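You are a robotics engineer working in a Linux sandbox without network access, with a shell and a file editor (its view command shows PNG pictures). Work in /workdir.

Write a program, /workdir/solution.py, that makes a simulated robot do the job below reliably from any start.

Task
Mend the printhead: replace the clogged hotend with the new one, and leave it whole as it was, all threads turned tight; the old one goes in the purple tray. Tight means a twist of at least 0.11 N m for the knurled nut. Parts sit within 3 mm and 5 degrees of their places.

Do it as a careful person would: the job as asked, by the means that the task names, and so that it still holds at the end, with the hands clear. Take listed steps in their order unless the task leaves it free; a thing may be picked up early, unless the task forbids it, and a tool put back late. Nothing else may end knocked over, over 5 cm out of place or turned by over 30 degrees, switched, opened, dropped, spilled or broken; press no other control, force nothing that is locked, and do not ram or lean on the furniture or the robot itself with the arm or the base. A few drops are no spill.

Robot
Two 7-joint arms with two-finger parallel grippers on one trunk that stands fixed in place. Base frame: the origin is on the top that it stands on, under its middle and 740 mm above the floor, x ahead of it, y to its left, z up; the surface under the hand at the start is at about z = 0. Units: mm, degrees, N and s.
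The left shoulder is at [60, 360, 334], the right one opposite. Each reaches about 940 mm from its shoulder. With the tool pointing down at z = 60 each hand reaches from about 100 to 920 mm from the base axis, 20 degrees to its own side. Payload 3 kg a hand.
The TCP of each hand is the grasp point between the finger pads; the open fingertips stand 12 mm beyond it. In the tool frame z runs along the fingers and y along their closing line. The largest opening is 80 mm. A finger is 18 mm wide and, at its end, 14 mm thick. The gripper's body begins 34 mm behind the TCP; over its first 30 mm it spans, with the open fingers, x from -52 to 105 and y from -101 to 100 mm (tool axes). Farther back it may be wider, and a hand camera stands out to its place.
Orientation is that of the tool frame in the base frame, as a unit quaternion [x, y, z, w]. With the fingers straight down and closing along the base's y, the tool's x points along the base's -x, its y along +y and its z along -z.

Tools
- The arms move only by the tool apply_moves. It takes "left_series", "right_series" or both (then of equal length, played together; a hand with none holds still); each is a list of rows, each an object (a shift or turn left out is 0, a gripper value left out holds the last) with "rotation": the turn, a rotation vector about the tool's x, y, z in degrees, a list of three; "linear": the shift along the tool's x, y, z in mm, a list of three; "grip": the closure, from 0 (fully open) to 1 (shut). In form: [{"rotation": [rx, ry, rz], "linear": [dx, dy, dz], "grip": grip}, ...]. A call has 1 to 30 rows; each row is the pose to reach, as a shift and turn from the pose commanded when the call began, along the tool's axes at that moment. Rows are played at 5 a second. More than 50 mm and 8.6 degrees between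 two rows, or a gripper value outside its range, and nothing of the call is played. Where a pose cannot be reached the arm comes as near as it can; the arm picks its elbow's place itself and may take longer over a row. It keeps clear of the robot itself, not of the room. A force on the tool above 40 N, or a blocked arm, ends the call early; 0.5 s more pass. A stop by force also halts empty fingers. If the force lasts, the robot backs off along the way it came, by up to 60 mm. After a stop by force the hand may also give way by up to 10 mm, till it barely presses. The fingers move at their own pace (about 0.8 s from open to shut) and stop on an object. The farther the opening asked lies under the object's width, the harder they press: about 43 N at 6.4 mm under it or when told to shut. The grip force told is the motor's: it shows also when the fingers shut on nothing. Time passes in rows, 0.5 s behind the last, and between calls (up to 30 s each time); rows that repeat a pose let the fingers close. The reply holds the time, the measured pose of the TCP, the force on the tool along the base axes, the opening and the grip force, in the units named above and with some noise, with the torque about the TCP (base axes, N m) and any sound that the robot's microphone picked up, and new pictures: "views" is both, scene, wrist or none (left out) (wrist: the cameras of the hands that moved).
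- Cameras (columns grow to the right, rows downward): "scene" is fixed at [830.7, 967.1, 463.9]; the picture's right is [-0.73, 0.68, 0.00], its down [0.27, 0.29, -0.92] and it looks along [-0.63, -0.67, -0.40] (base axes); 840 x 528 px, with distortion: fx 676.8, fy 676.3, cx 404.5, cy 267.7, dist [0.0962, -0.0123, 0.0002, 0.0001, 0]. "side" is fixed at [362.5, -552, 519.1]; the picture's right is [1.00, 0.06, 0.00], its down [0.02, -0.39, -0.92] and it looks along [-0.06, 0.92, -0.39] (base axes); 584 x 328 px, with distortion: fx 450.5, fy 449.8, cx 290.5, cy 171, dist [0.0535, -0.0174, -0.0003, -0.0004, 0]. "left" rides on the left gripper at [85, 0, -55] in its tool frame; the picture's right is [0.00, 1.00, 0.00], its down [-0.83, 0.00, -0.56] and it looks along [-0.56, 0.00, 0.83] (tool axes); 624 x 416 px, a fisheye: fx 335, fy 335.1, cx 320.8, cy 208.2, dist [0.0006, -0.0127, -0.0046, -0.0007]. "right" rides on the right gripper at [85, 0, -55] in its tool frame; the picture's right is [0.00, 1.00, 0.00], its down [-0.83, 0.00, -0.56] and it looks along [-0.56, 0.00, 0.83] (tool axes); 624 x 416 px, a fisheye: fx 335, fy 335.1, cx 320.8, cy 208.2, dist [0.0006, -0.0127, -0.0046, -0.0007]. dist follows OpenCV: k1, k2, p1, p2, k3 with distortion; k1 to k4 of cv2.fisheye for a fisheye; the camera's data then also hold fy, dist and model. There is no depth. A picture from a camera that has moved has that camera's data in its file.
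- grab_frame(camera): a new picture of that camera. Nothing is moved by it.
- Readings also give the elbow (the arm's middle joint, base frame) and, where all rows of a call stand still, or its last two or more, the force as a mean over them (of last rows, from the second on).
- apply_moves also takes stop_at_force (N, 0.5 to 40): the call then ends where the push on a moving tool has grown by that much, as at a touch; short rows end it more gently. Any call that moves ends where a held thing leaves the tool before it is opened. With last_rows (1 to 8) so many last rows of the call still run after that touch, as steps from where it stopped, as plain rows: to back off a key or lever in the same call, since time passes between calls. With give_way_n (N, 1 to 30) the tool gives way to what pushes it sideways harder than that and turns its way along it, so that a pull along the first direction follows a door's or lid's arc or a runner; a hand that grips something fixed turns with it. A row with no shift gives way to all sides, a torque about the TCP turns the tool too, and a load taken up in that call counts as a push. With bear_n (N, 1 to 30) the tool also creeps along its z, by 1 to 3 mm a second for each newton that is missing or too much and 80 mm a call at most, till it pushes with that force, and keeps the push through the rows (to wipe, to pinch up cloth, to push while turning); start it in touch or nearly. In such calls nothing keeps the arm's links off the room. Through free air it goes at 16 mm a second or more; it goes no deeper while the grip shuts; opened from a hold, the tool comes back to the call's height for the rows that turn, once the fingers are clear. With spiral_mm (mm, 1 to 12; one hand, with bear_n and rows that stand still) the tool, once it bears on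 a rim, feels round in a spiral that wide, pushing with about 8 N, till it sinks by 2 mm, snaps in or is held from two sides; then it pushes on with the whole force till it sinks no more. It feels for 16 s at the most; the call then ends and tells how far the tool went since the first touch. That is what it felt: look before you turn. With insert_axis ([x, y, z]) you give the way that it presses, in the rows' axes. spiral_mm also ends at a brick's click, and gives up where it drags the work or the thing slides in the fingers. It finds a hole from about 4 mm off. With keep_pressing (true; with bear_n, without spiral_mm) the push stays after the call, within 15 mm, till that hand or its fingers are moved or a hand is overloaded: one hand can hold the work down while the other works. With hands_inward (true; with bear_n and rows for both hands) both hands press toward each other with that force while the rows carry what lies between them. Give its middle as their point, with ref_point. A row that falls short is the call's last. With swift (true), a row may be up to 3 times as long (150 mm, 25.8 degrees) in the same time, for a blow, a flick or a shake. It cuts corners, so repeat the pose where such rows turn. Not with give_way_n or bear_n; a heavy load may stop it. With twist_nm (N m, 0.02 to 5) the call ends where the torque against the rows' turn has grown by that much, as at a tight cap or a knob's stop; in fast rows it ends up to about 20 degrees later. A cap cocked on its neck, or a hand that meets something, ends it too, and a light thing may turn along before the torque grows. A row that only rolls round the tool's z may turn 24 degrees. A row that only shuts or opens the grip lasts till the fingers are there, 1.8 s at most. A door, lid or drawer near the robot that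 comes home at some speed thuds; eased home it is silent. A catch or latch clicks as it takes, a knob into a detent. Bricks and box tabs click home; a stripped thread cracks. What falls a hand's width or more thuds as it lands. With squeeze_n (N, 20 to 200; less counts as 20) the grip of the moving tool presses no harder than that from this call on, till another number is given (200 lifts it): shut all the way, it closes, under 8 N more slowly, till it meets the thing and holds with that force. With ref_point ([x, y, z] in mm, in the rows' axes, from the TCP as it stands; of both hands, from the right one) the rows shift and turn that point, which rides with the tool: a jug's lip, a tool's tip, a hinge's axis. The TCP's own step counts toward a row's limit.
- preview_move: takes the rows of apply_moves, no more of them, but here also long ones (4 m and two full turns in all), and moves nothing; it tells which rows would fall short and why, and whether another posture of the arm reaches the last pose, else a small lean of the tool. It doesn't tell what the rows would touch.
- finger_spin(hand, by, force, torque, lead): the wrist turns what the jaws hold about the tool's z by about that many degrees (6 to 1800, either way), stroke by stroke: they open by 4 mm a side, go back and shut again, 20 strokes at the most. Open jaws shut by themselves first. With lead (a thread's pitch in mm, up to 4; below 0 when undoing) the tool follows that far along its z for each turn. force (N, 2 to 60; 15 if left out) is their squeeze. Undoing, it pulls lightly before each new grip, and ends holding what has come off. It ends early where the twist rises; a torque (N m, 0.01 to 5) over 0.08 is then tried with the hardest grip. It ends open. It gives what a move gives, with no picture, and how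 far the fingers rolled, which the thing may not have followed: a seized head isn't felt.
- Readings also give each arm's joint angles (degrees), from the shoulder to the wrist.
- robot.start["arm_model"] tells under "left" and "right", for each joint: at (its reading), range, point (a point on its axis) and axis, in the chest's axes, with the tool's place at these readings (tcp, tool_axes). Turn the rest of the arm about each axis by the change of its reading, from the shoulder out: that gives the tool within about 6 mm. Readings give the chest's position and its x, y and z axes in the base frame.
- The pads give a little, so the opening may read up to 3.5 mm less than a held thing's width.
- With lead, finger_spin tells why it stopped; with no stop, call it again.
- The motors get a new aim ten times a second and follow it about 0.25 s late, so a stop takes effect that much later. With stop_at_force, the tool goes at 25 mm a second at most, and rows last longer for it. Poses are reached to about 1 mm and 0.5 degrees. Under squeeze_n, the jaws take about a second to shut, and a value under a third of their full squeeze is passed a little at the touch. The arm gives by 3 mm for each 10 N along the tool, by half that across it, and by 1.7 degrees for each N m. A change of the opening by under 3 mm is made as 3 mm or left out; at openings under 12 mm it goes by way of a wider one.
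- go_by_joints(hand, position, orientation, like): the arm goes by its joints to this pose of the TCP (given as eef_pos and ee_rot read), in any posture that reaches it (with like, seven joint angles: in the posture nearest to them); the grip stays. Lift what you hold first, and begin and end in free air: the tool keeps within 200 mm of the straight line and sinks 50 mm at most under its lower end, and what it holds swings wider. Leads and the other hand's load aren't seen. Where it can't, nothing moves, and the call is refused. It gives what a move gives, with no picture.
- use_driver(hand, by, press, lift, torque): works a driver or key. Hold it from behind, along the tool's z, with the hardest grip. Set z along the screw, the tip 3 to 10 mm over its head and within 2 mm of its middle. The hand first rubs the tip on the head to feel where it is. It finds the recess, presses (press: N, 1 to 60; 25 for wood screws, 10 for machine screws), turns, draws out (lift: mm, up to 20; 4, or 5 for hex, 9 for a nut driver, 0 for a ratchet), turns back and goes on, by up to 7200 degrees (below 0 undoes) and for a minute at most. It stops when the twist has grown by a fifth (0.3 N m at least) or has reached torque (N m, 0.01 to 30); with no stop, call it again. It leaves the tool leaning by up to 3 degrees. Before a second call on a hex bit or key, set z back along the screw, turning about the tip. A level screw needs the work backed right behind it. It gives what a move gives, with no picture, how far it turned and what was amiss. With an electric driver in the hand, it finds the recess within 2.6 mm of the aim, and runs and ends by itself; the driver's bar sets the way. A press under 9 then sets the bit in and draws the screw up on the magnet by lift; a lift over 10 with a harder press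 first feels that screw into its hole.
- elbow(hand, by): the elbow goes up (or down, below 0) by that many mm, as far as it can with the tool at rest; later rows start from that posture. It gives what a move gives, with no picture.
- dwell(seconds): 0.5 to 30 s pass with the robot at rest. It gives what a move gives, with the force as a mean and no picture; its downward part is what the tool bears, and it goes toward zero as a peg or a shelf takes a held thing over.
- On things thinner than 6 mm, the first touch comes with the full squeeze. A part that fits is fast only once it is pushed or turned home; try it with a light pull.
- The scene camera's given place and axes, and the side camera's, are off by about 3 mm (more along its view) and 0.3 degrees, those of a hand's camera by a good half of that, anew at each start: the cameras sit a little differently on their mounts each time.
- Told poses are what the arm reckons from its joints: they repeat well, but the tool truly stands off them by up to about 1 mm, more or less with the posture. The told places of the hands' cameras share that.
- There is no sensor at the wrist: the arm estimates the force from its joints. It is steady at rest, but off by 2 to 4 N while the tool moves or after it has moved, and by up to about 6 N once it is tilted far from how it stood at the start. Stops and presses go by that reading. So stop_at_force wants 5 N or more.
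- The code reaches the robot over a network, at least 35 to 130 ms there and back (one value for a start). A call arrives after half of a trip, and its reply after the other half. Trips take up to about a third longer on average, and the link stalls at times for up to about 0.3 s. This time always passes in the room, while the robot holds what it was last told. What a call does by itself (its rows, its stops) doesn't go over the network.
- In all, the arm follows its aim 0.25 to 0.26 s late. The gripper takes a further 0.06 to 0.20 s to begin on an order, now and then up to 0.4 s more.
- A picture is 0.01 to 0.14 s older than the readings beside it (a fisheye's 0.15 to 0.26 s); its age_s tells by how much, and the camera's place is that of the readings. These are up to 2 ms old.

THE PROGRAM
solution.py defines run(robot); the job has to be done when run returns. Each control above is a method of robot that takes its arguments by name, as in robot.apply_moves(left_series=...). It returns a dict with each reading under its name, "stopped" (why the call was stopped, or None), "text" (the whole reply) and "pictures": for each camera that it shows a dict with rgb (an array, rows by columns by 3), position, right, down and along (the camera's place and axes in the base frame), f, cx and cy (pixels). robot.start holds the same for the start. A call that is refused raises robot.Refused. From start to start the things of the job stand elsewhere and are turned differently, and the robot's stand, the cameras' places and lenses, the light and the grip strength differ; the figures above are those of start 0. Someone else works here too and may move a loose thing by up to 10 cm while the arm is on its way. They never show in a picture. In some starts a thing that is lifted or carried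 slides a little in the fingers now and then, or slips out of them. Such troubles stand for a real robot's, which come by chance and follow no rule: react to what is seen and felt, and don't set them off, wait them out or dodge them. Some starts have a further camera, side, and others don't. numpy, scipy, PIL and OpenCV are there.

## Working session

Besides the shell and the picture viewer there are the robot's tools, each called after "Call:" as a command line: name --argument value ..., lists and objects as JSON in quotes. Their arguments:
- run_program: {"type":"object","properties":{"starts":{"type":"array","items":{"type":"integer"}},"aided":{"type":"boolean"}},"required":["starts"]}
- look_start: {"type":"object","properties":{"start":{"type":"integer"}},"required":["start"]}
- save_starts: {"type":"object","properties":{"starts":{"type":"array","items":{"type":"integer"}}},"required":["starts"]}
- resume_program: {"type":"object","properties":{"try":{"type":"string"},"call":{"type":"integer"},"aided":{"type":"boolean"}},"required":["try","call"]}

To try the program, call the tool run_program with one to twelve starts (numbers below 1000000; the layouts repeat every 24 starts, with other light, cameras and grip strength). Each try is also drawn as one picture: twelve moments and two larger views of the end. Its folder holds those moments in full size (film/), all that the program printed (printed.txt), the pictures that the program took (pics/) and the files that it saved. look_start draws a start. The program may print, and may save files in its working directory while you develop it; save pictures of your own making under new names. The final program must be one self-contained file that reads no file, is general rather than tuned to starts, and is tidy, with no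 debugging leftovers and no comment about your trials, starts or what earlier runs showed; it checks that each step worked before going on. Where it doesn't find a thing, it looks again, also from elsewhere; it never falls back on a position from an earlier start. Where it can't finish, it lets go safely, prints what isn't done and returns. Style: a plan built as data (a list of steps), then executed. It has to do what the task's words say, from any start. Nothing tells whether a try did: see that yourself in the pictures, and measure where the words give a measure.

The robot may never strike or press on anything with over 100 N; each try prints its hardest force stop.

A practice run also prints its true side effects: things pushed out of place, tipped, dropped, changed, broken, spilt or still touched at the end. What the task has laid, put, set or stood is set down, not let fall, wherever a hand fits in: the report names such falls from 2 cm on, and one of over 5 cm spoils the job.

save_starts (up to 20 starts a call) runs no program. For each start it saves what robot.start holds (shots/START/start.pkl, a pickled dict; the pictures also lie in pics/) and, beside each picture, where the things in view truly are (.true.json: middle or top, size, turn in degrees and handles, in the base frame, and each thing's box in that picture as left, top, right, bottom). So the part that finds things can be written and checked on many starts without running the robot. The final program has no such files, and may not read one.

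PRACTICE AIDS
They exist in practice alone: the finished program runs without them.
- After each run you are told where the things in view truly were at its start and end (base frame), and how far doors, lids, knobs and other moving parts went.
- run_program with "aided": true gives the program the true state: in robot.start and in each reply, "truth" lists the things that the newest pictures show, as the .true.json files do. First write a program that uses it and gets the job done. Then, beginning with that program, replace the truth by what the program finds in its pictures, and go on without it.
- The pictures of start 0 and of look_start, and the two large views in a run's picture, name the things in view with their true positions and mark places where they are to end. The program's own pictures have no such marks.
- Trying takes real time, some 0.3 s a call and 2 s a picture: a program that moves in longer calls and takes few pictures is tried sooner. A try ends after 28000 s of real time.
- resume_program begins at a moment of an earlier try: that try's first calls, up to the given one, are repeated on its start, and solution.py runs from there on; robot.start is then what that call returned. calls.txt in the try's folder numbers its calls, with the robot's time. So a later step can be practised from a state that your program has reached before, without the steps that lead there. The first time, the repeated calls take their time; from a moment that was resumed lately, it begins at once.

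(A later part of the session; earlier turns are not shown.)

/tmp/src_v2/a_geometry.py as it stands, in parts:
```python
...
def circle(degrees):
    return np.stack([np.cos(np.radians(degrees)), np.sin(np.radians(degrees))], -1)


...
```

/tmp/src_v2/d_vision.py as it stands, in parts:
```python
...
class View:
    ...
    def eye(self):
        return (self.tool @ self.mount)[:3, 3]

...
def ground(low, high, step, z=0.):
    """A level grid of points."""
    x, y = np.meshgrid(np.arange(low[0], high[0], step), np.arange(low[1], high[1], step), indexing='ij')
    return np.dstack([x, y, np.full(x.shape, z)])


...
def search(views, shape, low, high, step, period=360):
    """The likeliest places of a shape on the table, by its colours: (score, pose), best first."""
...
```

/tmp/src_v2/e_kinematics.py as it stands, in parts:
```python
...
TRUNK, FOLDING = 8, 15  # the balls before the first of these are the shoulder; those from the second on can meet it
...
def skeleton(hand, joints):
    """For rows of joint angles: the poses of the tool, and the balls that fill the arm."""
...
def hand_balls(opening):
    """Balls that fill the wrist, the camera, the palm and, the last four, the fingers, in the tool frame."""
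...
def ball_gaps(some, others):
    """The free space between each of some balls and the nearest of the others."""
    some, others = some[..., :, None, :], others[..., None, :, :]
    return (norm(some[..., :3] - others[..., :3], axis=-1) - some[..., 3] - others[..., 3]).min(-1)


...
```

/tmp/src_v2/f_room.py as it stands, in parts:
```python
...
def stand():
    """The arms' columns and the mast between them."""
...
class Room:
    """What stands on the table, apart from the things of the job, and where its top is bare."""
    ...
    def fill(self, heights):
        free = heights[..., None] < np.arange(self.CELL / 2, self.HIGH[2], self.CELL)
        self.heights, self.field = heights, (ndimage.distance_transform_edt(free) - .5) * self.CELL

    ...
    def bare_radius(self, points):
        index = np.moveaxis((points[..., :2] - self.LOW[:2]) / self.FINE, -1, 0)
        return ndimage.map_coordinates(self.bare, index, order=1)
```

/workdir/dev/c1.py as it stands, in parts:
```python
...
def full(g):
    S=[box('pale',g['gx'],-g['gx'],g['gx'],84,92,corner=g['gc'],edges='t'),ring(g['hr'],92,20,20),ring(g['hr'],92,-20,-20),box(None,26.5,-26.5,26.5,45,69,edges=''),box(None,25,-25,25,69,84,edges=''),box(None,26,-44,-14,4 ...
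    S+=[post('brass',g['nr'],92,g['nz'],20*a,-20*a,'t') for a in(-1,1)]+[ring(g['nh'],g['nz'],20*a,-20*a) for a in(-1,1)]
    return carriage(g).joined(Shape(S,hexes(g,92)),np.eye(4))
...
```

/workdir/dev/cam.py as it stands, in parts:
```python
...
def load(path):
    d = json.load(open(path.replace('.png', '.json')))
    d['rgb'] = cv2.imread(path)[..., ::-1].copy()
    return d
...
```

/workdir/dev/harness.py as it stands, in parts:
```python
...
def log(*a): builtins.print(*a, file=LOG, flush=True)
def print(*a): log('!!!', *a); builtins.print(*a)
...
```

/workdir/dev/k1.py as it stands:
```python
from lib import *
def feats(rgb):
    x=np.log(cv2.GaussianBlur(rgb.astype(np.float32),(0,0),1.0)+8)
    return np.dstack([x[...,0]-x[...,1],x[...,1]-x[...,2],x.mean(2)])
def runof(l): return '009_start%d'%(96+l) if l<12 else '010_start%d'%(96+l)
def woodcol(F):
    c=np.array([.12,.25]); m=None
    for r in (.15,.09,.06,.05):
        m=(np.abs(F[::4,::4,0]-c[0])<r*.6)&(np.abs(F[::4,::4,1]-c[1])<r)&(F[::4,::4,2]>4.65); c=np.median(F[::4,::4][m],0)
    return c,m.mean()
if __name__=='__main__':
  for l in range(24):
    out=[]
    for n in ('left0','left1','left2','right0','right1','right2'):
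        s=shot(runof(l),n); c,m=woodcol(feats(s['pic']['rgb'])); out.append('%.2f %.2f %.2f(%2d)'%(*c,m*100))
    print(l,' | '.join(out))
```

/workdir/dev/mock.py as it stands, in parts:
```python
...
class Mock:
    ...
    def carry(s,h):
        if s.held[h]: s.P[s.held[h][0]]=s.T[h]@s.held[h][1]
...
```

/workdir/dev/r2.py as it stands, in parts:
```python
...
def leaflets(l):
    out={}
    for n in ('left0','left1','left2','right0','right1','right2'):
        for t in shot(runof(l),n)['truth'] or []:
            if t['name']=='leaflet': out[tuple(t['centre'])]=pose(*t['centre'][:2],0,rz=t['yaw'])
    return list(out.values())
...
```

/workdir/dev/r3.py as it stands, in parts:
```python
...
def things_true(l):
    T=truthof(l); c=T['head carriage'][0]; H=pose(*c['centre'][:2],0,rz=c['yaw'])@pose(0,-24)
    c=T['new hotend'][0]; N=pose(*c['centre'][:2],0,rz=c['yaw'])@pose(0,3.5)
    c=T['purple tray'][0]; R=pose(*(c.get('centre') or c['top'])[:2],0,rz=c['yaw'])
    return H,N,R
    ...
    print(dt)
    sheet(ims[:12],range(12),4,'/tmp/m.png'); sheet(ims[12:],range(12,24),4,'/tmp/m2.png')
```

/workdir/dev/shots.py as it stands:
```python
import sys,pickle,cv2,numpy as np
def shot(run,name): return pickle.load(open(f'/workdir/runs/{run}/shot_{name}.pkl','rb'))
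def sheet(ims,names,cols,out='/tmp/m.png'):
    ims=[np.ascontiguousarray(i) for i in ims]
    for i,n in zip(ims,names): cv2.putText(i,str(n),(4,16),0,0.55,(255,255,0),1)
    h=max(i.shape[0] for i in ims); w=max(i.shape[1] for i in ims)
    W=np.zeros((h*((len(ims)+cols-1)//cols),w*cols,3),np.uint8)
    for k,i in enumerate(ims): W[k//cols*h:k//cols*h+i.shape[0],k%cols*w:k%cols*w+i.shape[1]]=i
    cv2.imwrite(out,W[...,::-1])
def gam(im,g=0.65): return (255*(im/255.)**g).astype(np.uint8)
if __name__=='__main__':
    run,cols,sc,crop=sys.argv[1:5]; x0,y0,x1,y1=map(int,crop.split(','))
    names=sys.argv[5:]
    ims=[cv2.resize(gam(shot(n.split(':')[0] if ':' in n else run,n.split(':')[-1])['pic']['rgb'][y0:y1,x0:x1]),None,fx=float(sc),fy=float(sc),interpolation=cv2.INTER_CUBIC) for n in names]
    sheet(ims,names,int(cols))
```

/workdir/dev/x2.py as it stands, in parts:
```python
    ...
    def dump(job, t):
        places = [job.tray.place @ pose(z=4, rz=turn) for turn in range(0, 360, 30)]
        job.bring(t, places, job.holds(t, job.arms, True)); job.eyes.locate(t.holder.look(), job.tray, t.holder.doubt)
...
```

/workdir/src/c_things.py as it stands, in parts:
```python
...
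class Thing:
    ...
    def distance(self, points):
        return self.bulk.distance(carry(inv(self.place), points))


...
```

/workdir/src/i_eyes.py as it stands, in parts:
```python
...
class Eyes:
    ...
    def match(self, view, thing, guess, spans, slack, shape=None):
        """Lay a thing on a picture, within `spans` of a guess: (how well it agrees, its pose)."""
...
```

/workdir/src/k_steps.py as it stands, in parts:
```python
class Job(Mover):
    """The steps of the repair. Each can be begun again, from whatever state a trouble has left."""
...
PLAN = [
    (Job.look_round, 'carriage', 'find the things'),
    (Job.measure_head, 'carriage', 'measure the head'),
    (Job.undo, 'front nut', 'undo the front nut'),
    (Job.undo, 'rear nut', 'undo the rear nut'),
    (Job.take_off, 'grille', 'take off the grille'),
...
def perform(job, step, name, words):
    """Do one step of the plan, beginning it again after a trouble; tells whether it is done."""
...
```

```bash
cd /workdir; cat > dev/t2.py <<'E'
from lib import *
import re
rows=[]
for f in sorted(glob.glob('/workdir/runs/01[78]*/log.txt')+glob.glob('/workdir/runs/020*/log.txt')):
    q={}; hand=None; pend=[]
    for l in open(f):
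        m=re.match(r'\s*\d+\s+[\d.]+\s+\d+\+\s*\d+s ([lr]) (\w+).* w ([\d.]+) [\d.]+ \[([^\]]*)\]',l)
        if m:
            h={'l':'left','r':'right'}[m[1]]; new=np.array(m[4].split(),float)
            if h in q:
                for g in pend: rows.append((h,q[h],g,0,f.split('/')[-2],float(m[3])))
                if m[2]=='swing': rows.append((h,q[h],new,1,f.split('/')[-2],float(m[3])))
            pend=[]; q[h]=new
        m=re.match(r'\s*REFUSED.*?\[([^\]]*)\]',l)
        if m: pend.append(np.array(m[1].split(),float))
pickle.dump(rows,open('/tmp/swings.pkl','wb'))
print(len(rows),sum(1-r[3] for r in rows))
seen=[]
for h,a,b,ok,run,w in rows:
    if ok or any(np.abs(b-s).max()<16 for s in seen): continue
    seen.append(b)
    T,B=skeleton(h,np.linspace(a,b,21)); p=T[:,:3,3]; hb=hand_balls(w); H=np.tile(hb,(21,1,1)); H[...,:3]=hb[:,:3]@T[:,:3,:3].swapaxes(1,2)+T[:,None,:3,3]
    own=ball_gaps(np.concatenate([H,B[:,FOLDING:]],1),B[:,:TRUNK]).min(-1); st=(stand().distance(np.concatenate([H,B[:,8:]],1)[...,:3])-np.concatenate([H,B[:,8:]],1)[...,3]).min(-1)
    print(run[-7:],h[0],a.astype(int),b.astype(int),'p',p[0].round().astype(int),p[-1].round().astype(int),'dev %.0f sink %.0f own %.0f/%.0f/%.0f stand %.0f'%(norm(p-np.linspace(p[0],p[-1],21),axis=1).max(),p[[0,-1],2].min()-p[:,2].min(),own[0],own.min(),own[-1],st.min()))
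E
python3 dev/t2.py | sed 's/  */ /g' | head -50
```

```text
2190 275
tart149 l [ 59 22 -5 119 -32 31 -4] [ 86 26 -59 130 -106 -21 46] p [ 440 -131 161] [457 30 155] dev 55 sink 0 own 285/198/198 stand 171
tart149 l [ 59 22 -5 119 -32 31 -4] [ 86 -5 -60 139 -125 -24 35] p [ 440 -131 161] [384 45 266] dev 94 sink 0 own 285/161/161 stand 189
tart170 l [ 56 -46 -30 166 109 -22 -165] [ 78 -15 -48 167 154 -25 -179] p [404 301 290] [227 301 131] dev 30 sink 0 own 79/17/17 stand 17
tart170 l [ -42 -17 43 163 -129 -14 78] [ -45 -16 51 167 -152 -26 106] p [348 291 151] [229 308 132] dev 8 sink 0 own 59/15/15 stand 21
tart174 l [ -50 6 -1 162 -150 -26 -35] [ 11 -17 -8 162 -92 6 22] p [228 433 106] [451 266 217] dev 54 sink 0 own 73/73/90 stand 51
tart174 l [ -50 6 -1 162 -150 -26 -35] [ -1 -37 10 170 -112 -11 -5] p [228 433 106] [361 213 259] dev 51 sink 0 own 73/54/54 stand 51
tart174 l [ -50 6 -1 162 -150 -26 -35] [-23 -7 -1 142 -75 26 -9] p [228 433 106] [540 586 284] dev 70 sink 2 own 73/73/185 stand 51
tart174 l [ -50 6 -1 162 -150 -26 -35] [ 3 -20 -15 168 -87 32 6] p [228 433 106] [407 450 181] dev 51 sink 4 own 73/57/57 stand 51
tart174 l [ -3 -26 10 161 -85 -15 -43] [ 42 -14 23 160 -17 -5 -54] p [443 182 311] [245 -84 269] dev 48 sink 0 own 94/90/122 stand 102
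tart174 l [ -3 -26 10 161 -85 -15 -43] [ 28 -2 19 160 -39 -8 -51] p [443 182 311] [313 -16 181] dev 29 sink 0 own 94/91/104 stand 170
tart175 r [58 42 6 88 52 62 73] [66 46 6 83 58 58 81] p [273 317 161] [194 374 158] dev 2 sink 0 own 366/366/370 stand 10
tart175 r [61 35 7 79 39 63 84] [45 52 36 86 33 47 91] p [268 361 301] [179 373 153] dev 21 sink 0 own 367/361/361 stand -4
tart175 r [46 64 41 65 15 71 90] [ 34 63 51 86 11 42 101] p [176 374 158] [189 372 131] dev 7 sink 0 own 363/351/351 stand 5
tart175 r [46 64 41 65 15 71 90] [42 64 44 72 14 61 94] p [176 374 158] [185 376 139] dev 1 sink 0 own 363/360/360 stand 8
tart175 l [-86 59 77 152 -30 84 38] [-108 70 87 165 -52 109 26] p [264 285 124] [182 382 133] dev 8 sink 0 own 92/24/24 stand 14
tart175 l [-92 28 75 158 -31 86 0] [-109 44 96 168 -41 90 11] p [207 416 117] [183 378 132] dev 7 sink 0 own 82/26/26 stand 15
tart175 r [ 48 -20 2 122 1 78 -70] [ 83 59 -22 65 65 85 62] p [347 -13 453] [180 364 126] dev 76 sink 0 own 301/301/376 stand 19
tart175 l [-117 15 42 121 -12 82 -4] [-105 20 98 169 -28 71 -4] p [149 793 208] [191 376 105] dev 108 sink 0 own 284/39/39 stand 23
tart175 l [-81 -15 33 146 1 71 -16] [-57 -10 64 171 1 65 -29] p [276 625 233] [183 379 106] dev 56 sink 0 own 183/53/53 stand 15
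tart175 l [ -7 -6 8 170 -10 58 -19] [ -7 4 8 170 -10 58 -19] p [223 383 99] [180 378 73] dev 1 sink 0 own 73/47/47 stand 13
tart175 l [-85 28 65 161 -44 80 10] [-95 47 75 165 -52 84 16] p [191 443 80] [186 379 76] dev 6 sink 2 own 53/22/22 stand 17
tart175 l [ 114 45 -127 166 16 60 -41] [ 119 33 -102 170 22 76 -49] p [298 499 215] [186 376 132] dev 18 sink 0 own 99/31/31 stand 18
tart175 l [ 112 11 -104 169 22 72 -49] [104 58 -72 165 50 82 -69] p [177 321 111] [186 378 76] dev 18 sink 0 own 25/25/48 stand 18
tart175 r [40 68 50 68 6 65 96] [50 60 27 67 16 69 90] p [186 378 149] [242 348 112] dev 12 sink 0 own 359/359/363 stand 13
tart175 l [-67 1 57 168 -35 67 1] [-85 23 74 168 -35 67 1] p [192 471 104] [183 378 75] dev 11 sink 0 own 29/25/25 stand 13
tart175 l [ -7 -19 3 169 -19 62 -12] [ 54 6 -50 170 -4 58 -24] p [266 424 151] [180 381 75] dev 29 sink 0 own 92/40/40 stand 13
tart175 l [ 88 15 -60 163 20 64 -45] [ 93 30 -74 169 27 63 -49] p [203 290 76] [181 384 76] dev 5 sink 4 own 66/43/43 stand 13
tart175 r [72 30 -4 88 24 84 20] [ 96 78 -54 59 101 97 71] p [215 245 247] [183 379 71] dev 39 sink 0 own 355/355/377 stand 10
tart175 l [-40 1 36 159 155 -29 -4] [-45 24 41 159 155 -30 -4] p [248 446 131] [179 380 74] dev 6 sink 0 own 81/44/44 stand 12
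tart175 l [-103 84 82 158 -55 118 22] [-109 92 77 162 -63 124 36] p [209 377 125] [183 379 104] dev 2 sink 0 own 56/29/29 stand 16
tart175 l [ 7 1 -23 159 -155 -29 -68] [ 26 24 -42 159 -154 -30 -69] p [266 343 131] [182 381 74] dev 10 sink 0 own 99/45/45 stand 14
tart175 l [-136 13 -4 73 1 93 -1] [-121 16 47 121 -13 82 -2] p [-410 765 527] [156 792 209] dev 115 sink 0 own 355/279/279 stand 325
tart180 r [ 54 70 44 44 -42 77 -79] [ 57 69 42 44 -40 77 -79] p [307 398 153] [277 407 159] dev 0 sink 0 own 347/347/348 stand 102
tart180 r [ 80 -39 -6 141 2 33 86] [ 67 41 11 46 -10 72 -89] p [191 89 547] [308 406 464] dev 81 sink 0 own 253/253/355 stand 111
tart186 l [-112 17 76 156 140 -26 -111] [-74 -8 72 148 153 -29 -59] p [226 540 104] [358 472 192] dev 21 sink 0 own 81/81/104 stand 55
tart186 l [-76 -8 74 148 152 -30 -58] [-79 -15 38 135 77 24 -62] p [355 475 193] [493 731 395] dev 62 sink 0 own 101/101/279 stand 134
tart186 l [-76 -8 74 148 152 -30 -58] [-37 -30 49 147 80 -23 -92] p [355 475 193] [537 407 482] dev 65 sink 0 own 101/101/206 stand 134
tart186 l [-76 -8 74 148 152 -30 -58] [-26 -10 45 155 94 -8 -96] p [355 475 193] [492 352 224] dev 40 sink 0 own 101/101/166 stand 134
tart186 l [-76 -8 74 148 152 -30 -58] [-43 -14 37 135 76 24 -19] p [355 475 193] [628 416 389] dev 71 sink 0 own 101/101/280 stand 134
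tart186 l [-76 -8 74 148 152 -30 -58] [-22 -32 19 152 79 8 30] p [355 475 193] [526 449 423] dev 63 sink 0 own 101/101/213 stand 134
tart186 l [-76 -8 74 148 152 -30 -58] [-55 -14 37 135 76 24 -39] p [355 475 193] [604 533 389] dev 62 sink 0 own 101/101/280 stand 134
tart186 l [-76 -8 74 148 152 -30 -58] [-49 -23 38 151 85 5 -19] p [355 475 193] [510 538 338] dev 42 sink 0 own 101/101/196 stand 134
tart186 l [-76 -8 74 148 152 -30 -58] [-13 -56 37 157 76 -1 -66] p [355 475 193] [457 272 545] dev 99 sink 0 own 101/101/164 stand 96
tart186 l [-76 -8 74 148 152 -30 -58] [-19 -32 41 156 83 -3 -65] p [355 475 193] [512 311 377] dev 66 sink 0 own 101/101/165 stand 134
tart186 l [-76 -8 74 148 152 -30 -58] [-28 -4 8 151 100 -11 -86] p [355 475 193] [413 622 211] dev 18 sink 0 own 101/101/216 stand 134
tart186 l [-76 -8 74 148 152 -30 -58] [-28 -11 43 155 90 -3 -57] p [355 475 193] [501 364 226] dev 44 sink 0 own 101/101/169 stand 134
tart186 l [ 0 -29 52 169 123 -6 -15] [ 29 -15 23 165 13 29 51] p [360 246 215] [289 95 157] dev 65 sink 0 own 68/68/133 stand 118
tart186 l [ 0 -29 52 169 123 -6 -15] [ 52 -14 -3 165 -1 29 21] p [360 246 215] [288 94 158] dev 76 sink 0 own 68/68/147 stand 118
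tart186 l [ -14 -42 42 159 79 -4 -106] [-74 14 72 148 153 -30 -59] p [486 276 428] [336 408 133] dev 107 sink 0 own 148/101/101 stand 93
```

```bash
cd /workdir; cat > dev/t3.py <<'E'
from lib import *
rows=pickle.load(open('/tmp/swings.pkl','rb'))
def sig(h,Q):
    out=[]
    for q in Q:
        Ts=skeleton(h,q+np.r_[np.zeros((1,7)),np.eye(7)*.01])[0]; S=inv(Ts[0])@Ts[1:]
        J=np.c_[S[:,:3,3]/1000*57.3,Rotation.from_matrix(S[:,:3,:3]).as_rotvec(degrees=True)*.3]/.01
        out.append(np.linalg.svd(J)[1][-1])
    return np.array(out)
X=[];seen=[]
for h,a,b,ok,run,w in rows:
    if run.endswith(('175','170','180')): continue
    Q=np.linspace(a,b,11)
    if ok and np.abs(Q[:,4]).max()<60: continue
    if any(np.abs(b-s[1]).max()<12 and np.abs(a-s[0]).max()<20 and ok==s[2] for s in seen): continue
    seen.append((a,b,ok)); T=skeleton(h,Q)[0]; tilt=np.degrees(np.arccos(-T[:,2,2])); s=sig(h,Q)
    X.append((ok,a,b,tilt,s,run))
import random; random.seed(0)
for ok in (0,1):
    Y=[x for x in X if x[0]==ok and np.abs(np.abs(np.linspace(x[1],x[2],21)[:,4])-90).min()<5]; print('ok',ok,len(Y),'of',len([x for x in X if x[0]==ok]))
    for _,a,b,tilt,s,run in random.sample(Y,min(22,len(Y))): print(a.astype(int),b.astype(int),'tilt %.0f %.0f %.0f'%(tilt[0],tilt.max(),tilt[-1]),'sig %.3f %.3f %.3f'%(s[0],s.min(),s[-1]))
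E
python3 dev/t3.py | sed 's/  */ /g'
```

```text
ok 0 85 of 109
[-103 -52 85 156 152 -28 71] [-72 -28 42 155 76 1 -54] tilt 65 65 49 sig 0.113 0.012 0.032
[-93 -24 77 152 146 -30 4] [-54 -11 36 149 73 1 -77] tilt 40 44 40 sig 0.061 0.006 0.028
[-76 -8 74 148 152 -30 -58] [-79 -15 38 135 77 24 -62] tilt 22 52 51 sig 0.030 0.019 0.079
[-102 -16 84 151 149 -29 -1] [-74 -14 42 156 75 0 39] tilt 31 39 36 sig 0.043 0.006 0.026
[-95 -45 78 152 146 -30 5] [-46 -20 14 149 76 1 43] tilt 61 61 50 sig 0.104 0.008 0.028
[-98 -19 78 150 153 -29 -4] [-54 -3 29 141 81 3 43] tilt 32 42 41 sig 0.051 0.009 0.032
[-103 -81 86 157 149 -28 74] [-78 -48 44 162 75 0 83] tilt 95 95 62 sig 0.130 0.009 0.034
[-84 -62 62 152 115 -15 -22] [-49 -34 16 156 51 6 -71] tilt 85 85 53 sig 0.052 0.009 0.060
[-98 3 78 150 154 -29 -4] [-54 -2 29 141 81 3 43] tilt 10 40 40 sig 0.021 0.000 0.032
[-104 -3 83 154 159 -26 63] [-71 -15 42 156 79 1 -43] tilt 12 36 36 sig 0.013 0.009 0.027
[-88 -81 72 152 142 -28 8] [-72 -34 49 142 66 4 -30] tilt 99 99 62 sig 0.121 0.012 0.054
[ 21 -33 -35 144 -80 -10 -108] [ 52 -32 -69 148 -156 -29 -119] tilt 71 71 44 sig 0.014 0.003 0.082
[-95 -45 78 152 146 -30 5] [-71 -19 41 145 74 2 21] tilt 61 61 50 sig 0.104 0.009 0.034
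[-76 -8 74 148 152 -30 -58] [-93 -23 29 140 78 17 -55] tilt 22 55 55 sig 0.030 0.019 0.064
[-101 -42 85 152 142 -30 8] [-70 -25 41 155 71 0 -63] tilt 60 60 47 sig 0.101 0.004 0.033
[-89 -23 73 152 144 -30 7] [-55 -3 34 139 73 4 31] tilt 40 45 42 sig 0.059 0.007 0.035
[-76 -8 74 148 152 -30 -58] [-49 -23 38 151 85 5 -19] tilt 22 47 47 sig 0.030 0.015 0.035
[-104 4 85 150 151 -29 -3] [-74 -13 42 156 75 0 39] tilt 10 35 35 sig 0.017 0.004 0.026
[ 0 -29 52 169 123 -6 -15] [ 29 -15 23 165 13 29 51] tilt 38 38 1 sig 0.032 0.020 0.104
[-84 -62 62 152 115 -15 -22] [-62 -7 15 158 3 29 61] tilt 85 85 0 sig 0.052 0.010 0.100
[-92 -86 81 155 130 -33 22] [-71 -39 43 147 64 0 61] tilt 111 111 66 sig 0.106 0.005 0.050
[-76 -8 74 148 152 -30 -58] [-43 -14 37 135 76 24 -19] tilt 22 51 50 sig 0.030 0.018 0.079
ok 1 41 of 203
[ -85 -55 74 169 67 59 -166] [-90 2 70 150 155 -29 -7] tilt 0 35 10 sig 0.112 0.020 0.028
[-88 -89 81 157 121 -33 32] [-81 -62 72 160 82 -19 25] tilt 117 117 88 sig 0.089 0.021 0.021
[-83 -60 60 169 114 -7 -38] [-63 -20 39 148 46 14 -69] tilt 70 70 37 sig 0.040 0.018 0.070
[-111 2 88 157 134 -30 -167] [ -95 -55 76 167 68 60 -157] tilt 19 27 1 sig 0.012 0.012 0.116
[-97 -46 84 162 117 28 45] [-85 -76 80 170 78 78 97] tilt 37 37 0 sig 0.079 0.079 0.123
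[ 39 -7 -76 151 -149 -29 47] [ 8 -8 -40 150 -75 -28 6] tilt 22 53 53 sig 0.026 0.026 0.035
[-111 -18 99 160 130 -31 -162] [ -86 -57 75 169 68 60 -142] tilt 41 41 1 sig 0.047 0.037 0.114
[-60 -50 68 172 63 54 18] [-83 2 76 152 155 -29 -66] tilt 1 31 10 sig 0.102 0.018 0.022
[-21 -2 -18 154 -72 0 -38] [ 33 2 -68 150 -155 -29 -62] tilt 28 29 10 sig 0.022 0.003 0.030
[-90 -60 64 152 112 4 93] [-54 -15 3 167 1 28 91] tilt 73 73 0 sig 0.047 0.038 0.111
[ 32 -53 -19 134 -91 -16 -58] [ 24 -42 -14 144 -65 -3 -46] tilt 101 101 79 sig 0.010 0.006 0.041
[ 0 -29 52 169 123 -6 -15] [ 24 -23 26 167 66 11 0] tilt 38 38 29 sig 0.032 0.020 0.048
[-101 -39 79 159 115 22 27] [-92 -70 79 169 76 73 82] tilt 39 39 1 sig 0.069 0.069 0.125
[ 88 2 -24 142 -94 -14 53] [ 103 16 -40 139 -114 -7 42] tilt 37 37 26 sig 0.006 0.003 0.016
[-91 -14 34 137 76 23 -4] [-94 -22 56 144 114 -3 -3] tilt 49 52 51 sig 0.077 0.028 0.029
[-49 8 -39 112 -77 33 -35] [ -5 5 -57 131 -115 2 -52] tilt 63 63 47 sig 0.094 0.026 0.026
[ 95 -7 -23 133 -76 -4 50] [ 88 2 -24 142 -94 -14 53] tilt 55 55 37 sig 0.018 0.001 0.006
[ 104 16 -68 132 -111 -9 31] [ 50 31 2 101 -1 48 -19] tilt 38 47 0 sig 0.022 0.019 0.123
[-75 4 73 148 153 -29 60] [-64 -60 74 172 69 62 -76] tilt 10 35 1 sig 0.028 0.018 0.108
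[ 34 -32 -57 150 -141 -25 -68] [ 11 -31 -26 157 -69 10 -69] tilt 50 56 47 sig 0.071 0.015 0.052
[-67 5 36 145 77 2 48] [-100 4 82 151 151 -29 -1] tilt 31 31 10 sig 0.029 0.005 0.019
[-105 6 56 131 113 1 -1] [-117 8 37 112 76 32 -2] tilt 46 62 62 sig 0.025 0.025 0.092
```

```bash
cd /workdir; python3 - <<'E'
import re,glob,numpy as np
n=0
for f in sorted(glob.glob('/workdir/runs/01[5-8]*/log.txt')+glob.glob('/workdir/runs/020*/log.txt')):
    for l in open(f):
        m=re.search(r'dq\[([^\]]*)\].*\[([^\]]*)\]',l)
        if m and 'stopped' not in l:
            d=np.array(m[1].split(),float); n+=1
            if np.abs(d).max()>14: print(f[-16:-8],d.astype(int),m[2])
print(n)
E
grep -h REFUSED runs/*/log.txt | sed 's/.*\] //' | sort | uniq -c | sort -rn | head
```

```text
start132 [-27   0  27   0  -1   0   1] -54  -1  37 151  14 -18 -41
start132 [ -97   -2  124   12  186   -9 -165]  -60    4   54  159   66  -16 -139
start132 [ 17  -1 -17   0   2   0  -3] -72   1  70 153 157 -28   3
start132 [ 15  -2 -16   0   4   1  -4] -74   0  72 154 158 -27   2
start132 [ 16  -2 -16   0   3   0  -3] -73   0  71 154 157 -28   3
start132 [-102   -3  131   12  193   -7 -171]  -63    4   59  160   71  -15 -143
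start132 [ 16  -1 -18   0   3   1  -4] -72   0  70 154 158 -28   2
start139 [ 19   0 -19   0   1   0   0]   9   2 -15 100   0  78  29
start140 [-18   0  17   0  -1   0   0]   58    1   15  148   -1   31 -154
_start28 [ 16   0 -16   0   0   0   0] -79  -1 -15  96  -1  85  10
_start28 [-33   0  33   0   0   0   0]  27   0  33 109   0  72   0
6_start4 [ 20   0 -19   0   0   0   0]  13  -2 -15 104  -1  77  33
6_start4 [-32   0  32   0   0   0   0]  28   0  32 109   0  72   0
6_start4 [ 22   0 -22   0   1   0  -1]  98   1 -15 147   1  31  28
6_start4 [-23   0  23   0  -2   0   1]  83   1   1 148   0  31  74
6_start4 [-26   0  26   0  -1   0   1]   80    1    4  148    0   31 -106
6_start4 [ 16   0 -16   0   1   0   0]  92   1  -8 148   0  31 -61
_start76 [ 23   0 -23   0  -3   0   3] -17   0  -3 100 147 -10 -17
start148 [-14   0  15   0   1   0  -1]  30  -2  11 152   1  30 -90
start164 [-19   0  19   0   0   0   0]   16    0    5  139    2   41 -119
start164 [ 25   0 -25   0   0   0   0]   54    0  -34  139    2   41 -119
start164 [ 18   0 -19   0   1   0   0]   2   3 -15  97   0 110   0
start164 [-22   0  22   0  -1   0   1] -17   0  37 139  -4  41  65
start164 [ 19   0 -19   0   0   0   0]  22   0  -2 139  -3  41  65
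start164 [ 16   0 -16   0  -1   0   1]    2   -1   18  138   -3   44 -138
start170 [ 18   0 -18   0   0   0   0] -62   0   8 101 -79  32 -18
start170 [ 15   0 -15   0   0   0   0]  -4   1 -22  76 -39  60 -90
start175 [-15   0  15   0   0   0   0] -78  -2   8 122  -3  85 -10
start175 [ 17   0 -17   0   0   0   0] -67   1  57 168 -35  67   1
start175 [ 17   0 -17   0   0   0   0] -67   1  57 168 -35  67   1
start175 [ 17   0 -17   0   0   0   0] -67   1  57 168 -35  67   1
start175 [ 17   0 -17   0   0   0   0] -67   1  57 168 -35  67   1
start175 [ 23   0 -23   0   0   0   0]  27   0 -60 139  17  90 -28
start175 [-19  -1  19   0  -1   0   1]    7    1  -23  159 -155  -29  -68
start175 [-19   0  19   0  -1   0   1]    7    1  -23  159 -155  -29  -68
start175 [-19   0  19   0  -1   0   1]    7    1  -23  159 -155  -29  -68
start175 [-19   0  19   0  -1   0   1]    7    1  -23  159 -155  -29  -68
start175 [ 16   0 -17  -1   1   0   0] -73   2 -14  71  11  89  20
start179 [-25   0  25   0   0   0   0] -57   0  19 105   2  64  10
start179 [-15   0  15   0   0   0   0] -79   0  10 119   0  61  -8
start180 [-18   0  18   0   0   0   0] -59   0  21 106   0  64  40
start184 [-17   0  17   0   0   0   0] -62  -1  21 107   0  63 -53
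start185 [ 19   0 -19   0   1   0   0]  21   1 -12 123  -3  48 -74
start185 [-18   0  18   0   0   0   0] -66  -1  22 109  -1  61 -55
start186 [ 16   0 -16   0   0   0   0] -20   0 -17 106   0  64 -47
start188 [-16   0  15   0  -1   0   0]   68    1    6  147    0   31 -154
start188 [-26   0  26   0  -1   0   1]  67   1   7 148   0  31 -33
start188 [-31   0  31   0  -1   0   1]   61    1   13  148    0   31 -183
start188 [ 20   0 -20   0  -1   0   0]  17  -1 -17 136   0  45 -74
start188 [ 24   0 -24   0   0   0   0] -19   1 -25 118   0  61  -5
start188 [-19   0  19   0  -1   0   0]  61   1  13 148   0  31 -34
start187 [  3   8   3   3 -14  -5  16] -85 -84  75 155 128 -33  24
952
    787 it found no way there; nothing moved
      7 REFUSED it found no way there; nothing moved
```

```bash
cd /workdir; cat > dev/t4.py <<'E'
from lib import *
import re
rows=pickle.load(open('/tmp/swings.pkl','rb')); D=[(h,b,ok,w) for h,a,b,ok,run,w in rows if ok or run.endswith(('175','170'))]
for f in glob.glob('/workdir/runs/018*/log.txt'):
    for l in open(f):
        m=re.match(r'\s*\d+\s+[\d.]+\s+\d+\+\s*\d+s ([lr]) (\w+).* w ([\d.]+) [\d.]+ \[([^\]]*)\]',l)
        if m: D.append(({'l':'left','r':'right'}[m[1]],np.array(m[4].split(),float),1,float(m[3])))
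P={0:[],1:[]}
for h,b,ok,w in D:
    T,B=skeleton(h,b[None]); hb=hand_balls(w); H=np.r_[np.c_[carry(T[0],hb[:,:3]),hb[:,3]],B[0,16:]]
    r=norm(H[:,:2]-[60,360],axis=1)-H[:,3]
    if r[H[:,2]<330].min(initial=999)<125: P[ok].append((H,r))
import PIL.Image
im=np.full((800,800,3),255,np.uint8)
for ok,col in ((0,(255,0,0)),(1,(0,150,0))):
    for H,r in P[ok]:
        for k in np.flatnonzero(r<135):
            if ok: cv2.circle(im,(int((r[k]+H[k,3])*2.2)+100,int(780-H[k,2]*2.2)),int(H[k,3]*2.2),col,1)
for H,r in P[0]:
    for k in np.argsort(r)[:3]: cv2.circle(im,(int(r[k]*2.2)+100,int(780-H[k,2]*2.2)),3,(255,0,0) if k==np.argmin(r) else (0,0,255),-1)
for v in range(0,350,20): cv2.putText(im,str(v),(60,int(780-v*2.2)),0,.4,(0,0,0)); cv2.putText(im,str(v),(int(v*2.2)+92,795),0,.35,(0,0,0))
cv2.imwrite('/tmp/m.png',im[...,::-1]); print(len(P[0]),len(P[1]))
E
python3 dev/t4.py
```

```text
110 354
```

View /tmp/m.png

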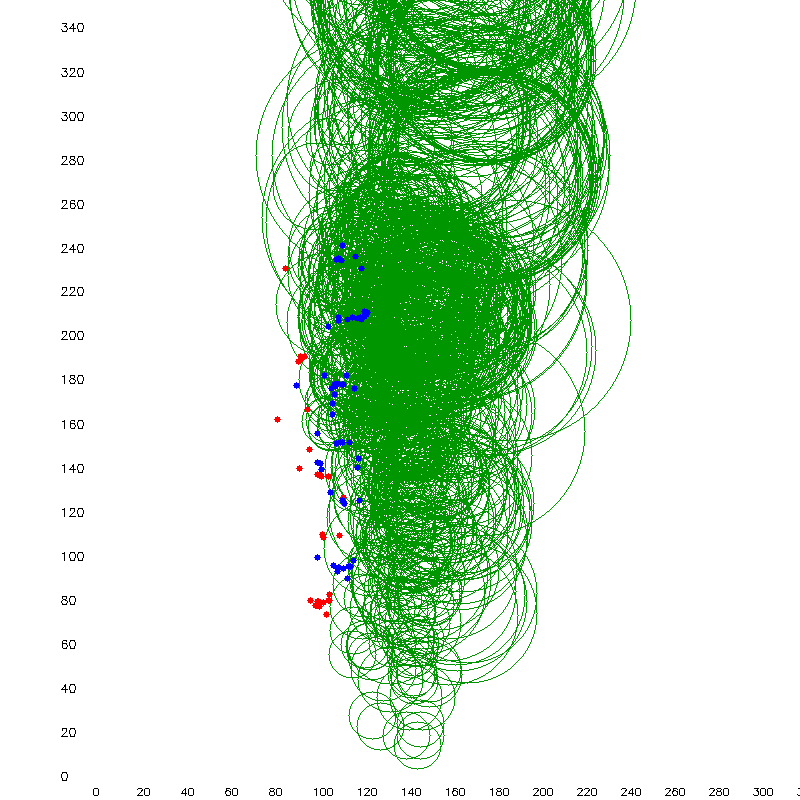

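```bash
cd /workdir; cat dev/r3.py | head -40; cat > dev/w3.py <<'E'
from mock import *
import lib
out=[]
for l in range(24):
    import mock
    W=mock.W=Mock(l); job=W.job=Job(W); perform(job,*PLAN[0]); room=job.planner.room
    pickle.dump((room.bare,room.heights,room.votes),open(f'/tmp/mk/room{l}.pkl','wb'))
    L=min(W.L,key=lambda L:norm(L[:2,3]-[300,0])); res=[]
    for z in (20,45,70,100,140,200):
        x=np.arange(-205,206,10.); P=np.r_[np.c_[x,0*x-96+146*z/265,0*x+z],np.c_[x,0*x+96-46*z/265,0*x+z]]
        d=room.distance(carry(L,P)); res.append('%3.0f/%3.0f'%(np.percentile(d,70),d.max()))
    print(l,*res,flush=True)
E
cd dev; python3 w3.py
```

```text
from r2 import *
import kin
def things_true(l):
    T=truthof(l); c=T['head carriage'][0]; H=pose(*c['centre'][:2],0,rz=c['yaw'])@pose(0,-24)
    c=T['new hotend'][0]; N=pose(*c['centre'][:2],0,rz=c['yaw'])@pose(0,3.5)
    c=T['purple tray'][0]; R=pose(*(c.get('centre') or c['top'])[:2],0,rz=c['yaw'])
    return H,N,R
def room_of(l):
    H,N,R=things_true(l); room=Room()
    solids=[box(None,58,-54,102,0,13).placed(H),box(None,31,-45,92,0,66).placed(H),box(None,29,-29,29,0,104).placed(H),box(None,11,-35,28,0,22).placed(N),box(None,70,-55,55,0,28,corner=12).placed(R)]
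    for n in ('left0','left1','left2','right0','right1','right2'): room.add(view(shot(runof(l),n)),solids)
    room.settle(solids); return room
if __name__=='__main__':
    T=kin.down(30,20); P=pose(400,100,100); P[:3,:3]=T
    for h in ('left','right'):
        Q=postures(h,P); t,b=skeleton(h,Q); print(len(Q),np.abs(t-P).max())
    ims=[]
    for l in range(24):
        t=time.time(); room=room_of(l); dt=time.time()-t
        im=cv2.applyColorMap((room.heights/280*255).astype(np.uint8),cv2.COLORMAP_TURBO)[...,::-1]; im=cv2.resize(im,None,fx=3,fy=3,interpolation=0).copy()
        im[room.bare>40]=(150,120,60)
        px=lambda p: np.rint((p[...,:2]-room.LOW[:2])/4).astype(np.int32)[...,::-1]
        H,N,R=things_true(l)
        for L in leaflets(l): cv2.polylines(im,[px(carry(L,[[-210,-96,0],[210,-96,0],[210,96,0],[-210,96,0]]))],True,(255,255,255))
        cv2.polylines(im,[px(carry(H,[[-58,-54,0],[58,-54,0],[58,102,0],[-58,102,0]]))],True,(0,255,0)); cv2.circle(im,px(H[:3,3]).tolist(),34,(0,255,0))
        cv2.circle(im,px(N[:3,3]).tolist(),6,(255,0,0),-1); cv2.circle(im,px(R[:3,3]).tolist(),14,(255,0,255))
        for y in (-360,0,360): cv2.circle(im,px(np.array([60*(y!=0),y,0])).tolist(),16,(255,255,255),2)
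        ims.append(im[::-1,::-1]); 
    print(dt)
    sheet(ims[:12],range(12),4,'/tmp/m.png'); sheet(ims[12:],range(12,24),4,'/tmp/m2.png')
0  -6/ -2  -6/  4  -6/ 10  -6/  9  -6/  8  -6/ -1
1  -5/  7  -6/ 14  -6/ 24  -6/ 25  -6/ 20  -6/ 12
2  -4/  3  -6/  9  -6/ 20  -6/ 17  -6/ 13  -6/  6
3  -4/  0  -5/  1  -6/  6  -6/  2  -6/  5  -6/  4
4  -6/  2  -6/ 15  -6/ 27  -6/ 39  -6/ 43  -6/ 33
5  -5/ 12  -6/ 17  -6/ 20  -6/ 19  -6/ 17  -6/ 13
6  -6/ -4  -6/  4  -6/  3  -6/  8  -6/  6  -6/ 17
7  -6/  0  -6/ -2  -6/  4  -6/  3  -6/  2  -6/  1
8  -6/ 10  -6/ 25  -6/ 28  -6/ 23  -6/ 28  -6/ 20
9  -5/  7  -6/ 15  -6/ 22  -6/ 32  -6/ 27  -6/ 17
10  -6/ 20  -6/ 35  -6/ 49  -6/ 65  -6/ 77   6/ 66
11  -6/  0  -6/ 10  -6/ 16  -6/ 14  -6/  9  -6/ 10
12  -6/ -2  -6/ -2  -6/ -3  -6/ -1  -6/ -0  -6/ -3
13  -6/  5  -6/ 13  -6/ 22  -6/ 26  -6/ 25  -6/ 18
14   0/ 14  -6/ 13  -6/ 27  -6/ 39  -6/ 36  -6/ 29
15  -6/  1  -6/ 11  -6/ 19  -6/ 31  -6/ 44  -6/ 37
16  -3/  7  -5/ 16  -6/ 26  -6/ 25  -6/ 19  -6/  9
17  -1/  6  -3/ 12  -4/ 20  -6/ 25  -6/ 18  -6/  8
18  -6/ -5  -6/  0  -6/ -4  -6/ -1  -6/  5  -6/  8
19  -6/  9  -6/ 21  -6/ 20  -6/ 15  -6/  9  -6/  3Traceback (most recent call last):
  File "/workdir/dev/w3.py", line 8, in <module>
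    L=min(W.L,key=lambda L:norm(L[:2,3]-[300,0])); res=[]
ValueError: min() iterable argument is empty
```

```bash
cd /workdir; grep -n "def leaflets" -A8 dev/r2.py; cat > dev/w4.py <<'E'
from r3 import *
ims=[]; ls=[int(a) for a in sys.argv[1:]]
for l in ls:
    bare,heights,votes=pickle.load(open(f'/tmp/mk/room{l}.pkl','rb')); room=Room(); room.bare=bare; room.fill(heights)
    L=min(leaflets(l),key=lambda L:norm(L[:2,3]-[300,0])); g=carry(L,ground((-300,-200),(300,200),1.25))
    idx=((g[...,:2]-room.LOW[:2])/12).astype(int); h=heights[idx[...,0].clip(0,109),idx[...,1].clip(0,159)]
    im=cv2.applyColorMap((h/280*255).astype(np.uint8),cv2.COLORMAP_TURBO)[...,::-1].copy(); im[room.bare_radius(g)>16]=(150,120,60)
    px=lambda p: np.rint((np.array(p)[...,:2]+[300,200])/1.25).astype(np.int32)[...,::-1]
    cv2.polylines(im,[px([[-210,-96,0],[210,-96,0],[210,96,0],[-210,96,0]])],True,(255,255,255)); cv2.polylines(im,[px([[-210,50],[210,50]])],True,(255,255,255))
    H,N,R=things_true(l); cv2.polylines(im,[px(carry(inv(L)@N,[[0,-35,0],[0,28,0]]))],False,(255,0,0),8); cv2.circle(im,px((inv(L)@H)[:3,3]).tolist(),24,(0,255,0),2)
    if l==19: cv2.circle(im,px(carry(inv(L),[411,406,0])).tolist(),8,(0,0,0),-1)
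    ims.append(im)
sheet(ims,ls,5)
E
cd dev; python3 w4.py 3 19 4 10 14
```

```text
10:def leaflets(l):
11-    out={}
12-    for n in ('left0','left1','left2','right0','right1','right2'):
13-        for t in shot(runof(l),n)['truth'] or []:
14-            if t['name']=='leaflet': out[tuple(t['centre'])]=pose(*t['centre'][:2],0,rz=t['yaw'])
15-    return list(out.values())
16-if __name__=='__main__':
17-  for l in (0,2,4,7,10,13,16,19,22):
18-    for n in ('left0','left1','left2','right0','right1','right2'):
```

View /tmp/m.png

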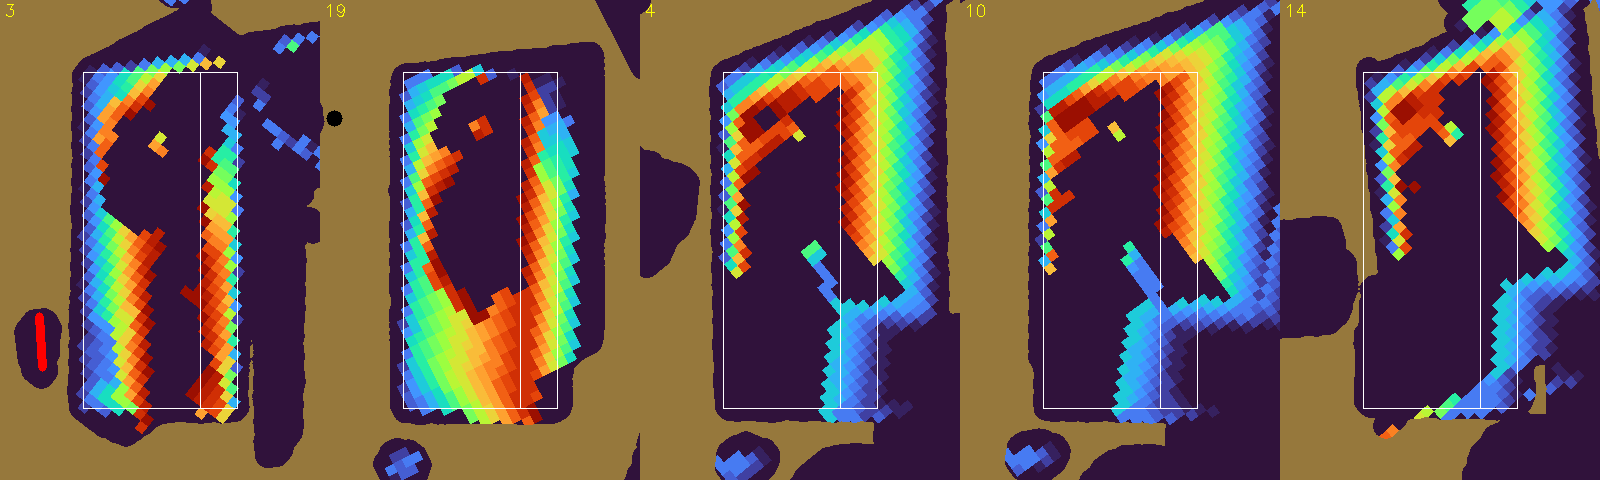

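```bash
cd /workdir; python3 - <<'E'
import pickle,glob
for run in ('020_start388','020_start364','020_start187'):
    last=None
    for k in range(1,30):
        try: s=pickle.load(open(f'runs/{run}/shot_{k}.pkl','rb'))
        except: break
        t=[(t['centre'],t['yaw']) for t in s['truth'] or [] if t['name']=='leaflet' and t['centre'][0]<700]
        if t and t!=last: print(run,k,t); last=t
E
awk '/==== step 0/,/==== step 2/' runs/020_start388/log.txt | grep -v "match" | sed 's/e\[[^]]*\]//; s/<travel//' | cut -c1-150 | head -50
```

```text
020_start388 4 [([360.0, -526.0, 133.0], 142.0)]
020_start388 7 [([363.0, -525.0, 133.0], 141.0)]
020_start364 4 [([360.0, -526.0, 133.0], 142.0)]
020_start364 7 [([363.0, -525.0, 133.0], 141.0)]
020_start187 2 [([504.0, 187.0, 133.0], -117.0)]
020_start187 26 [([505.0, 186.0, 133.0], -117.0)]
==== step 0 find the things after call 0 clock 0.0 real 0
  2   1.8  0+ 3s r rise<travel [ 385.3 -471.8  420.4] n4  F [ 0 -2  0] w 80.0 0.0 [-18 -39  -1 142   0  77 -18]
  3   5.2  0+ 7s r swing<travel [ 149.6 -838.4  505.3]  F [ 1 -2  0] w 80.0 0.0 [-79 -13  -1 108   0  86  -9]
  4   7.6  0+ 6s r swing<travel [-414.8 -757.2  520.1]  dq[ 5. -0. -7.  0.  2. -0. -1.] F [ 0 -2  1] w 80.0 0.0 [-135   13   -6   74    2   93   -1]
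  6   8.9  0+ 3s l rise<survey [626.6 -14.  419.8] n3  F [-1  0 -1] w 80.0 0.0 [35 23 -2 74  1 83 33]
  7  11.7  0+ 6s l swing<survey [634.7 417.3 417.1]  F [0 1 0] w 80.0 0.1 [-3 16 -3 83  1 99 16]
  8  14.3  0+ 7s l swing<survey [393.2 691.5 430.2]  F [ 0  1 -1] w 80.0 0.1 [-42   8  -3  92   0 115   0]
  9  15.9  0+ 4s l grip<look<survey [392.  692.4 430. ] n1  F [0 1 0] w 80.0 0.0 [-42   8  -3  92   0 115   0]
      pic 1 look<survey<look_round
 11  18.9  0+ 7s l swing<survey [619.3 361.  429.4]  F [0 1 0] w 80.0 0.1 [  0  18   0  77   0 110   0]
 12  20.5  0+ 4s l grip<look<survey [619.6 360.  429.8] n1  F [ 0  2 -1] w 80.0 0.1 [  0  18   0  77   0 110   0]
      pic 2 look<survey<look_round
 14  23.0  0+ 5s l swing<survey [348.8  14.6 430.1]  F [0 1 0] w 80.0 0.0 [ 48   7   3  94   0 119   0]
 15  23.8  0+ 2s l grip<look<survey [349.3  14.8 430.2] n1  F [0 1 0] w 80.0 0.1 [ 47   7   3  94   0 119   0]
      pic 3 look<survey<look_round
 17  26.3  0+ 5s l swing<travel [554.8 339.  442.4]  F [1 0 1] w 80.0 0.0 [  2   9   1  89   0 112   0]
 18  29.2  0+ 5s l swing<travel [442.3 740.6 462.4]  F [-1  0  0] w 80.0 0.1 [-45  10   0  83   0 106   0]
 19  32.1  0+ 6s l swing<travel [ 35.6 940.9 488.2]  dq[ 4.  0. -4. -0.  1.  0. -0.] F [ 0  0 -1] w 80.0 0.0 [-89  12  -4  78   1 100   0]
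 20  34.3  0+ 4s l swing<travel [-414.4  758.2  519.6]  dq[ 4. -0. -4.  0.  1. -0. -0.] F [-1  1  1] w 80.0 0.0 [-136   13   -4   74    1   93    0]
 21  37.6  0+ 7s r swing<survey [ 133.3 -927.9  469.6]  F [ 2 -2  1] w 80.0 0.0 [-79  12  -4  81   1 100   0]
 22  40.0  0+ 5s r swing<survey [ 530.9 -579.7  429.8]  F [ 1 -1  2] w 80.0 0.0 [-27  10   2  89   0 106   0]
 23  41.6  0+ 4s r grip<look<survey [ 531.9 -579.6  430. ] n1  F [ 0 -1  2] w 80.0 0.0 [-27  10   2  89   0 106   0]
      pic 4 look<survey<look_round
 25  44.5  0+ 5s r swing<survey [ 659.1 -200.3  429.9]  F [ 0 -2  2] w 80.0 0.0 [ 15  36   0  50   0 119   0]
 26  46.1  0+ 3s r grip<look<survey [ 658.8 -199.4  430. ] n1  F [-1 -2  1] w 80.0 0.1 [ 15  36   0  50   0 119   0]
      pic 5 look<survey<look_round
 28  48.5  0+ 4s r swing<survey [317.4   8.9 429.8]  F [0 1 0] w 80.0 0.0 [ 53   7   2  94   0 119   0] the right upper arm leant on something, up to 
 29  49.4  0+ 2s r grip<look<survey [317.9   8.9 429.8] n1  F [0 1 0] w 80.0 0.0 [ 53   7   2  94   0 119   0]
      pic 6 look<survey<look_round
        sightings carriage [([566.0, -362.0], 120)]
        sightings tray [([380.0, -86.0], 130)]
        sightings new hotend [([668.0, -228.0], -60)]
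==== step 1 measure the head after call 30 clock 49.4 real 132
 31  59.4 11+17s r swing<calibrate [ 566.3 -362.3  154.9]  F [1 1 1] w 80.0 0.0 [ -4  10   4 136  -1  35 -30]
 32  60.4  0+ 3s r grip<look<calibrate [ 566.3 -361.8  154.9] n1  F [1 0 0] w 60.0 0.1 [ -4  10   4 136  -1  35 -30]
      pic 7 look<calibrate<measure_head
        sightings carriage [([566.0, -362.0], 120)]
 34  67.8  4+13s r swing<calibrate [ 570.5 -364.   154.5]  F [ 1 -2 -1] w 60.0 0.0 [   2   10   -2  135    1   35 -149]
 35  68.7  0+ 2s r grip<look<calibrate [ 570.5 -364.1  154.6] n1  F [ 1 -2 -1] w 60.0 0.0 [   2   10   -2  135    1   35 -149]
      pic 8 look<calibrate<measure_head
        sightings carriage [([576.0, -364.0], 110)]
 37  79.0  4+21s r swing<calibrate [ 574.5 -364.4  155. ]  F [ 2  0 -1] w 60.0 0.0 [  3  11  -4 134   1  35  91]
 38  79.9  0+ 2s r grip<look<calibrate [ 574.6 -364.5  155. ] n1  F [ 2 -1 -1] w 60.0 0.1 [  3  11  -4 134   1  35  91]
      pic 9 look<calibrate<measure_head
        sightings carriage [([575.0, -359.0], 120)]
 40  85.8  3+12s r swing<calibrate [ 572.9 -359.5  155.8]  F [ 0 -1  0] w 60.0 0.0 [  4  10  -4 135   2  35   1]
 41  86.6  0+ 3s r grip<look<calibrate [ 572.9 -359.6  155.5] n1  F [ 0 -1  0] w 60.0 0.0 [  4  10  -4 135   2  35   1]
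      pic 10 look<calibrate<measure_head
        sightings carriage [([567.0, -360.0], 120)]
        calibrated right [-0.73  1.33  3.52 -0.35  0.18 -0.11] table -0.13 true d[ 0.5 -0. ] dz -0.1 dyaw -0.1 tilt 0
```

```bash
cd /workdir; grep -H "leant\|blocked\|brush\|bump" runs/01[2-8]*/log.txt runs/020*/log.txt | sed 's/runs.//; s/.log.txt//; s/e\[[^]]*\]//; s/F \[[^]]*\]//; s/dq\[[^]]*\]//;s/  */ /g' | cut -c1-270 | head -30; grep -n "leant" runs/020_start388/calls.txt runs/020_start388/printed.txt | cut -c1-400
```

```text
016_start28: 15 32.7 0+ 5s r swing<probe<EXTRA [313.7 240.7 154.6] w 79.9 0.0 [ 63 30 4 104 -3 46 -86] the right upper arm leant on something, up to 6 N
017_start148: 28 41.4 0+ 6s r swing<travel<survey [317.6 8.6 429.8] w 80.0 0.0 [ 53 7 3 94 0 119 0] the right upper arm leant on something, up to 4 N
020_start364: 28 45.4 0+ 5s r swing<travel<survey [317.6 8.9 430.1] w 80.0 0.0 [ 53 8 2 93 0 119 0] the right upper arm leant on something, up to 4 N
020_start388: 28 48.5 0+ 4s r swing<travel<survey [317.4 8.9 429.8] w 80.0 0.0 [ 53 7 2 94 0 119 0] the right upper arm leant on something, up to 6 N
```

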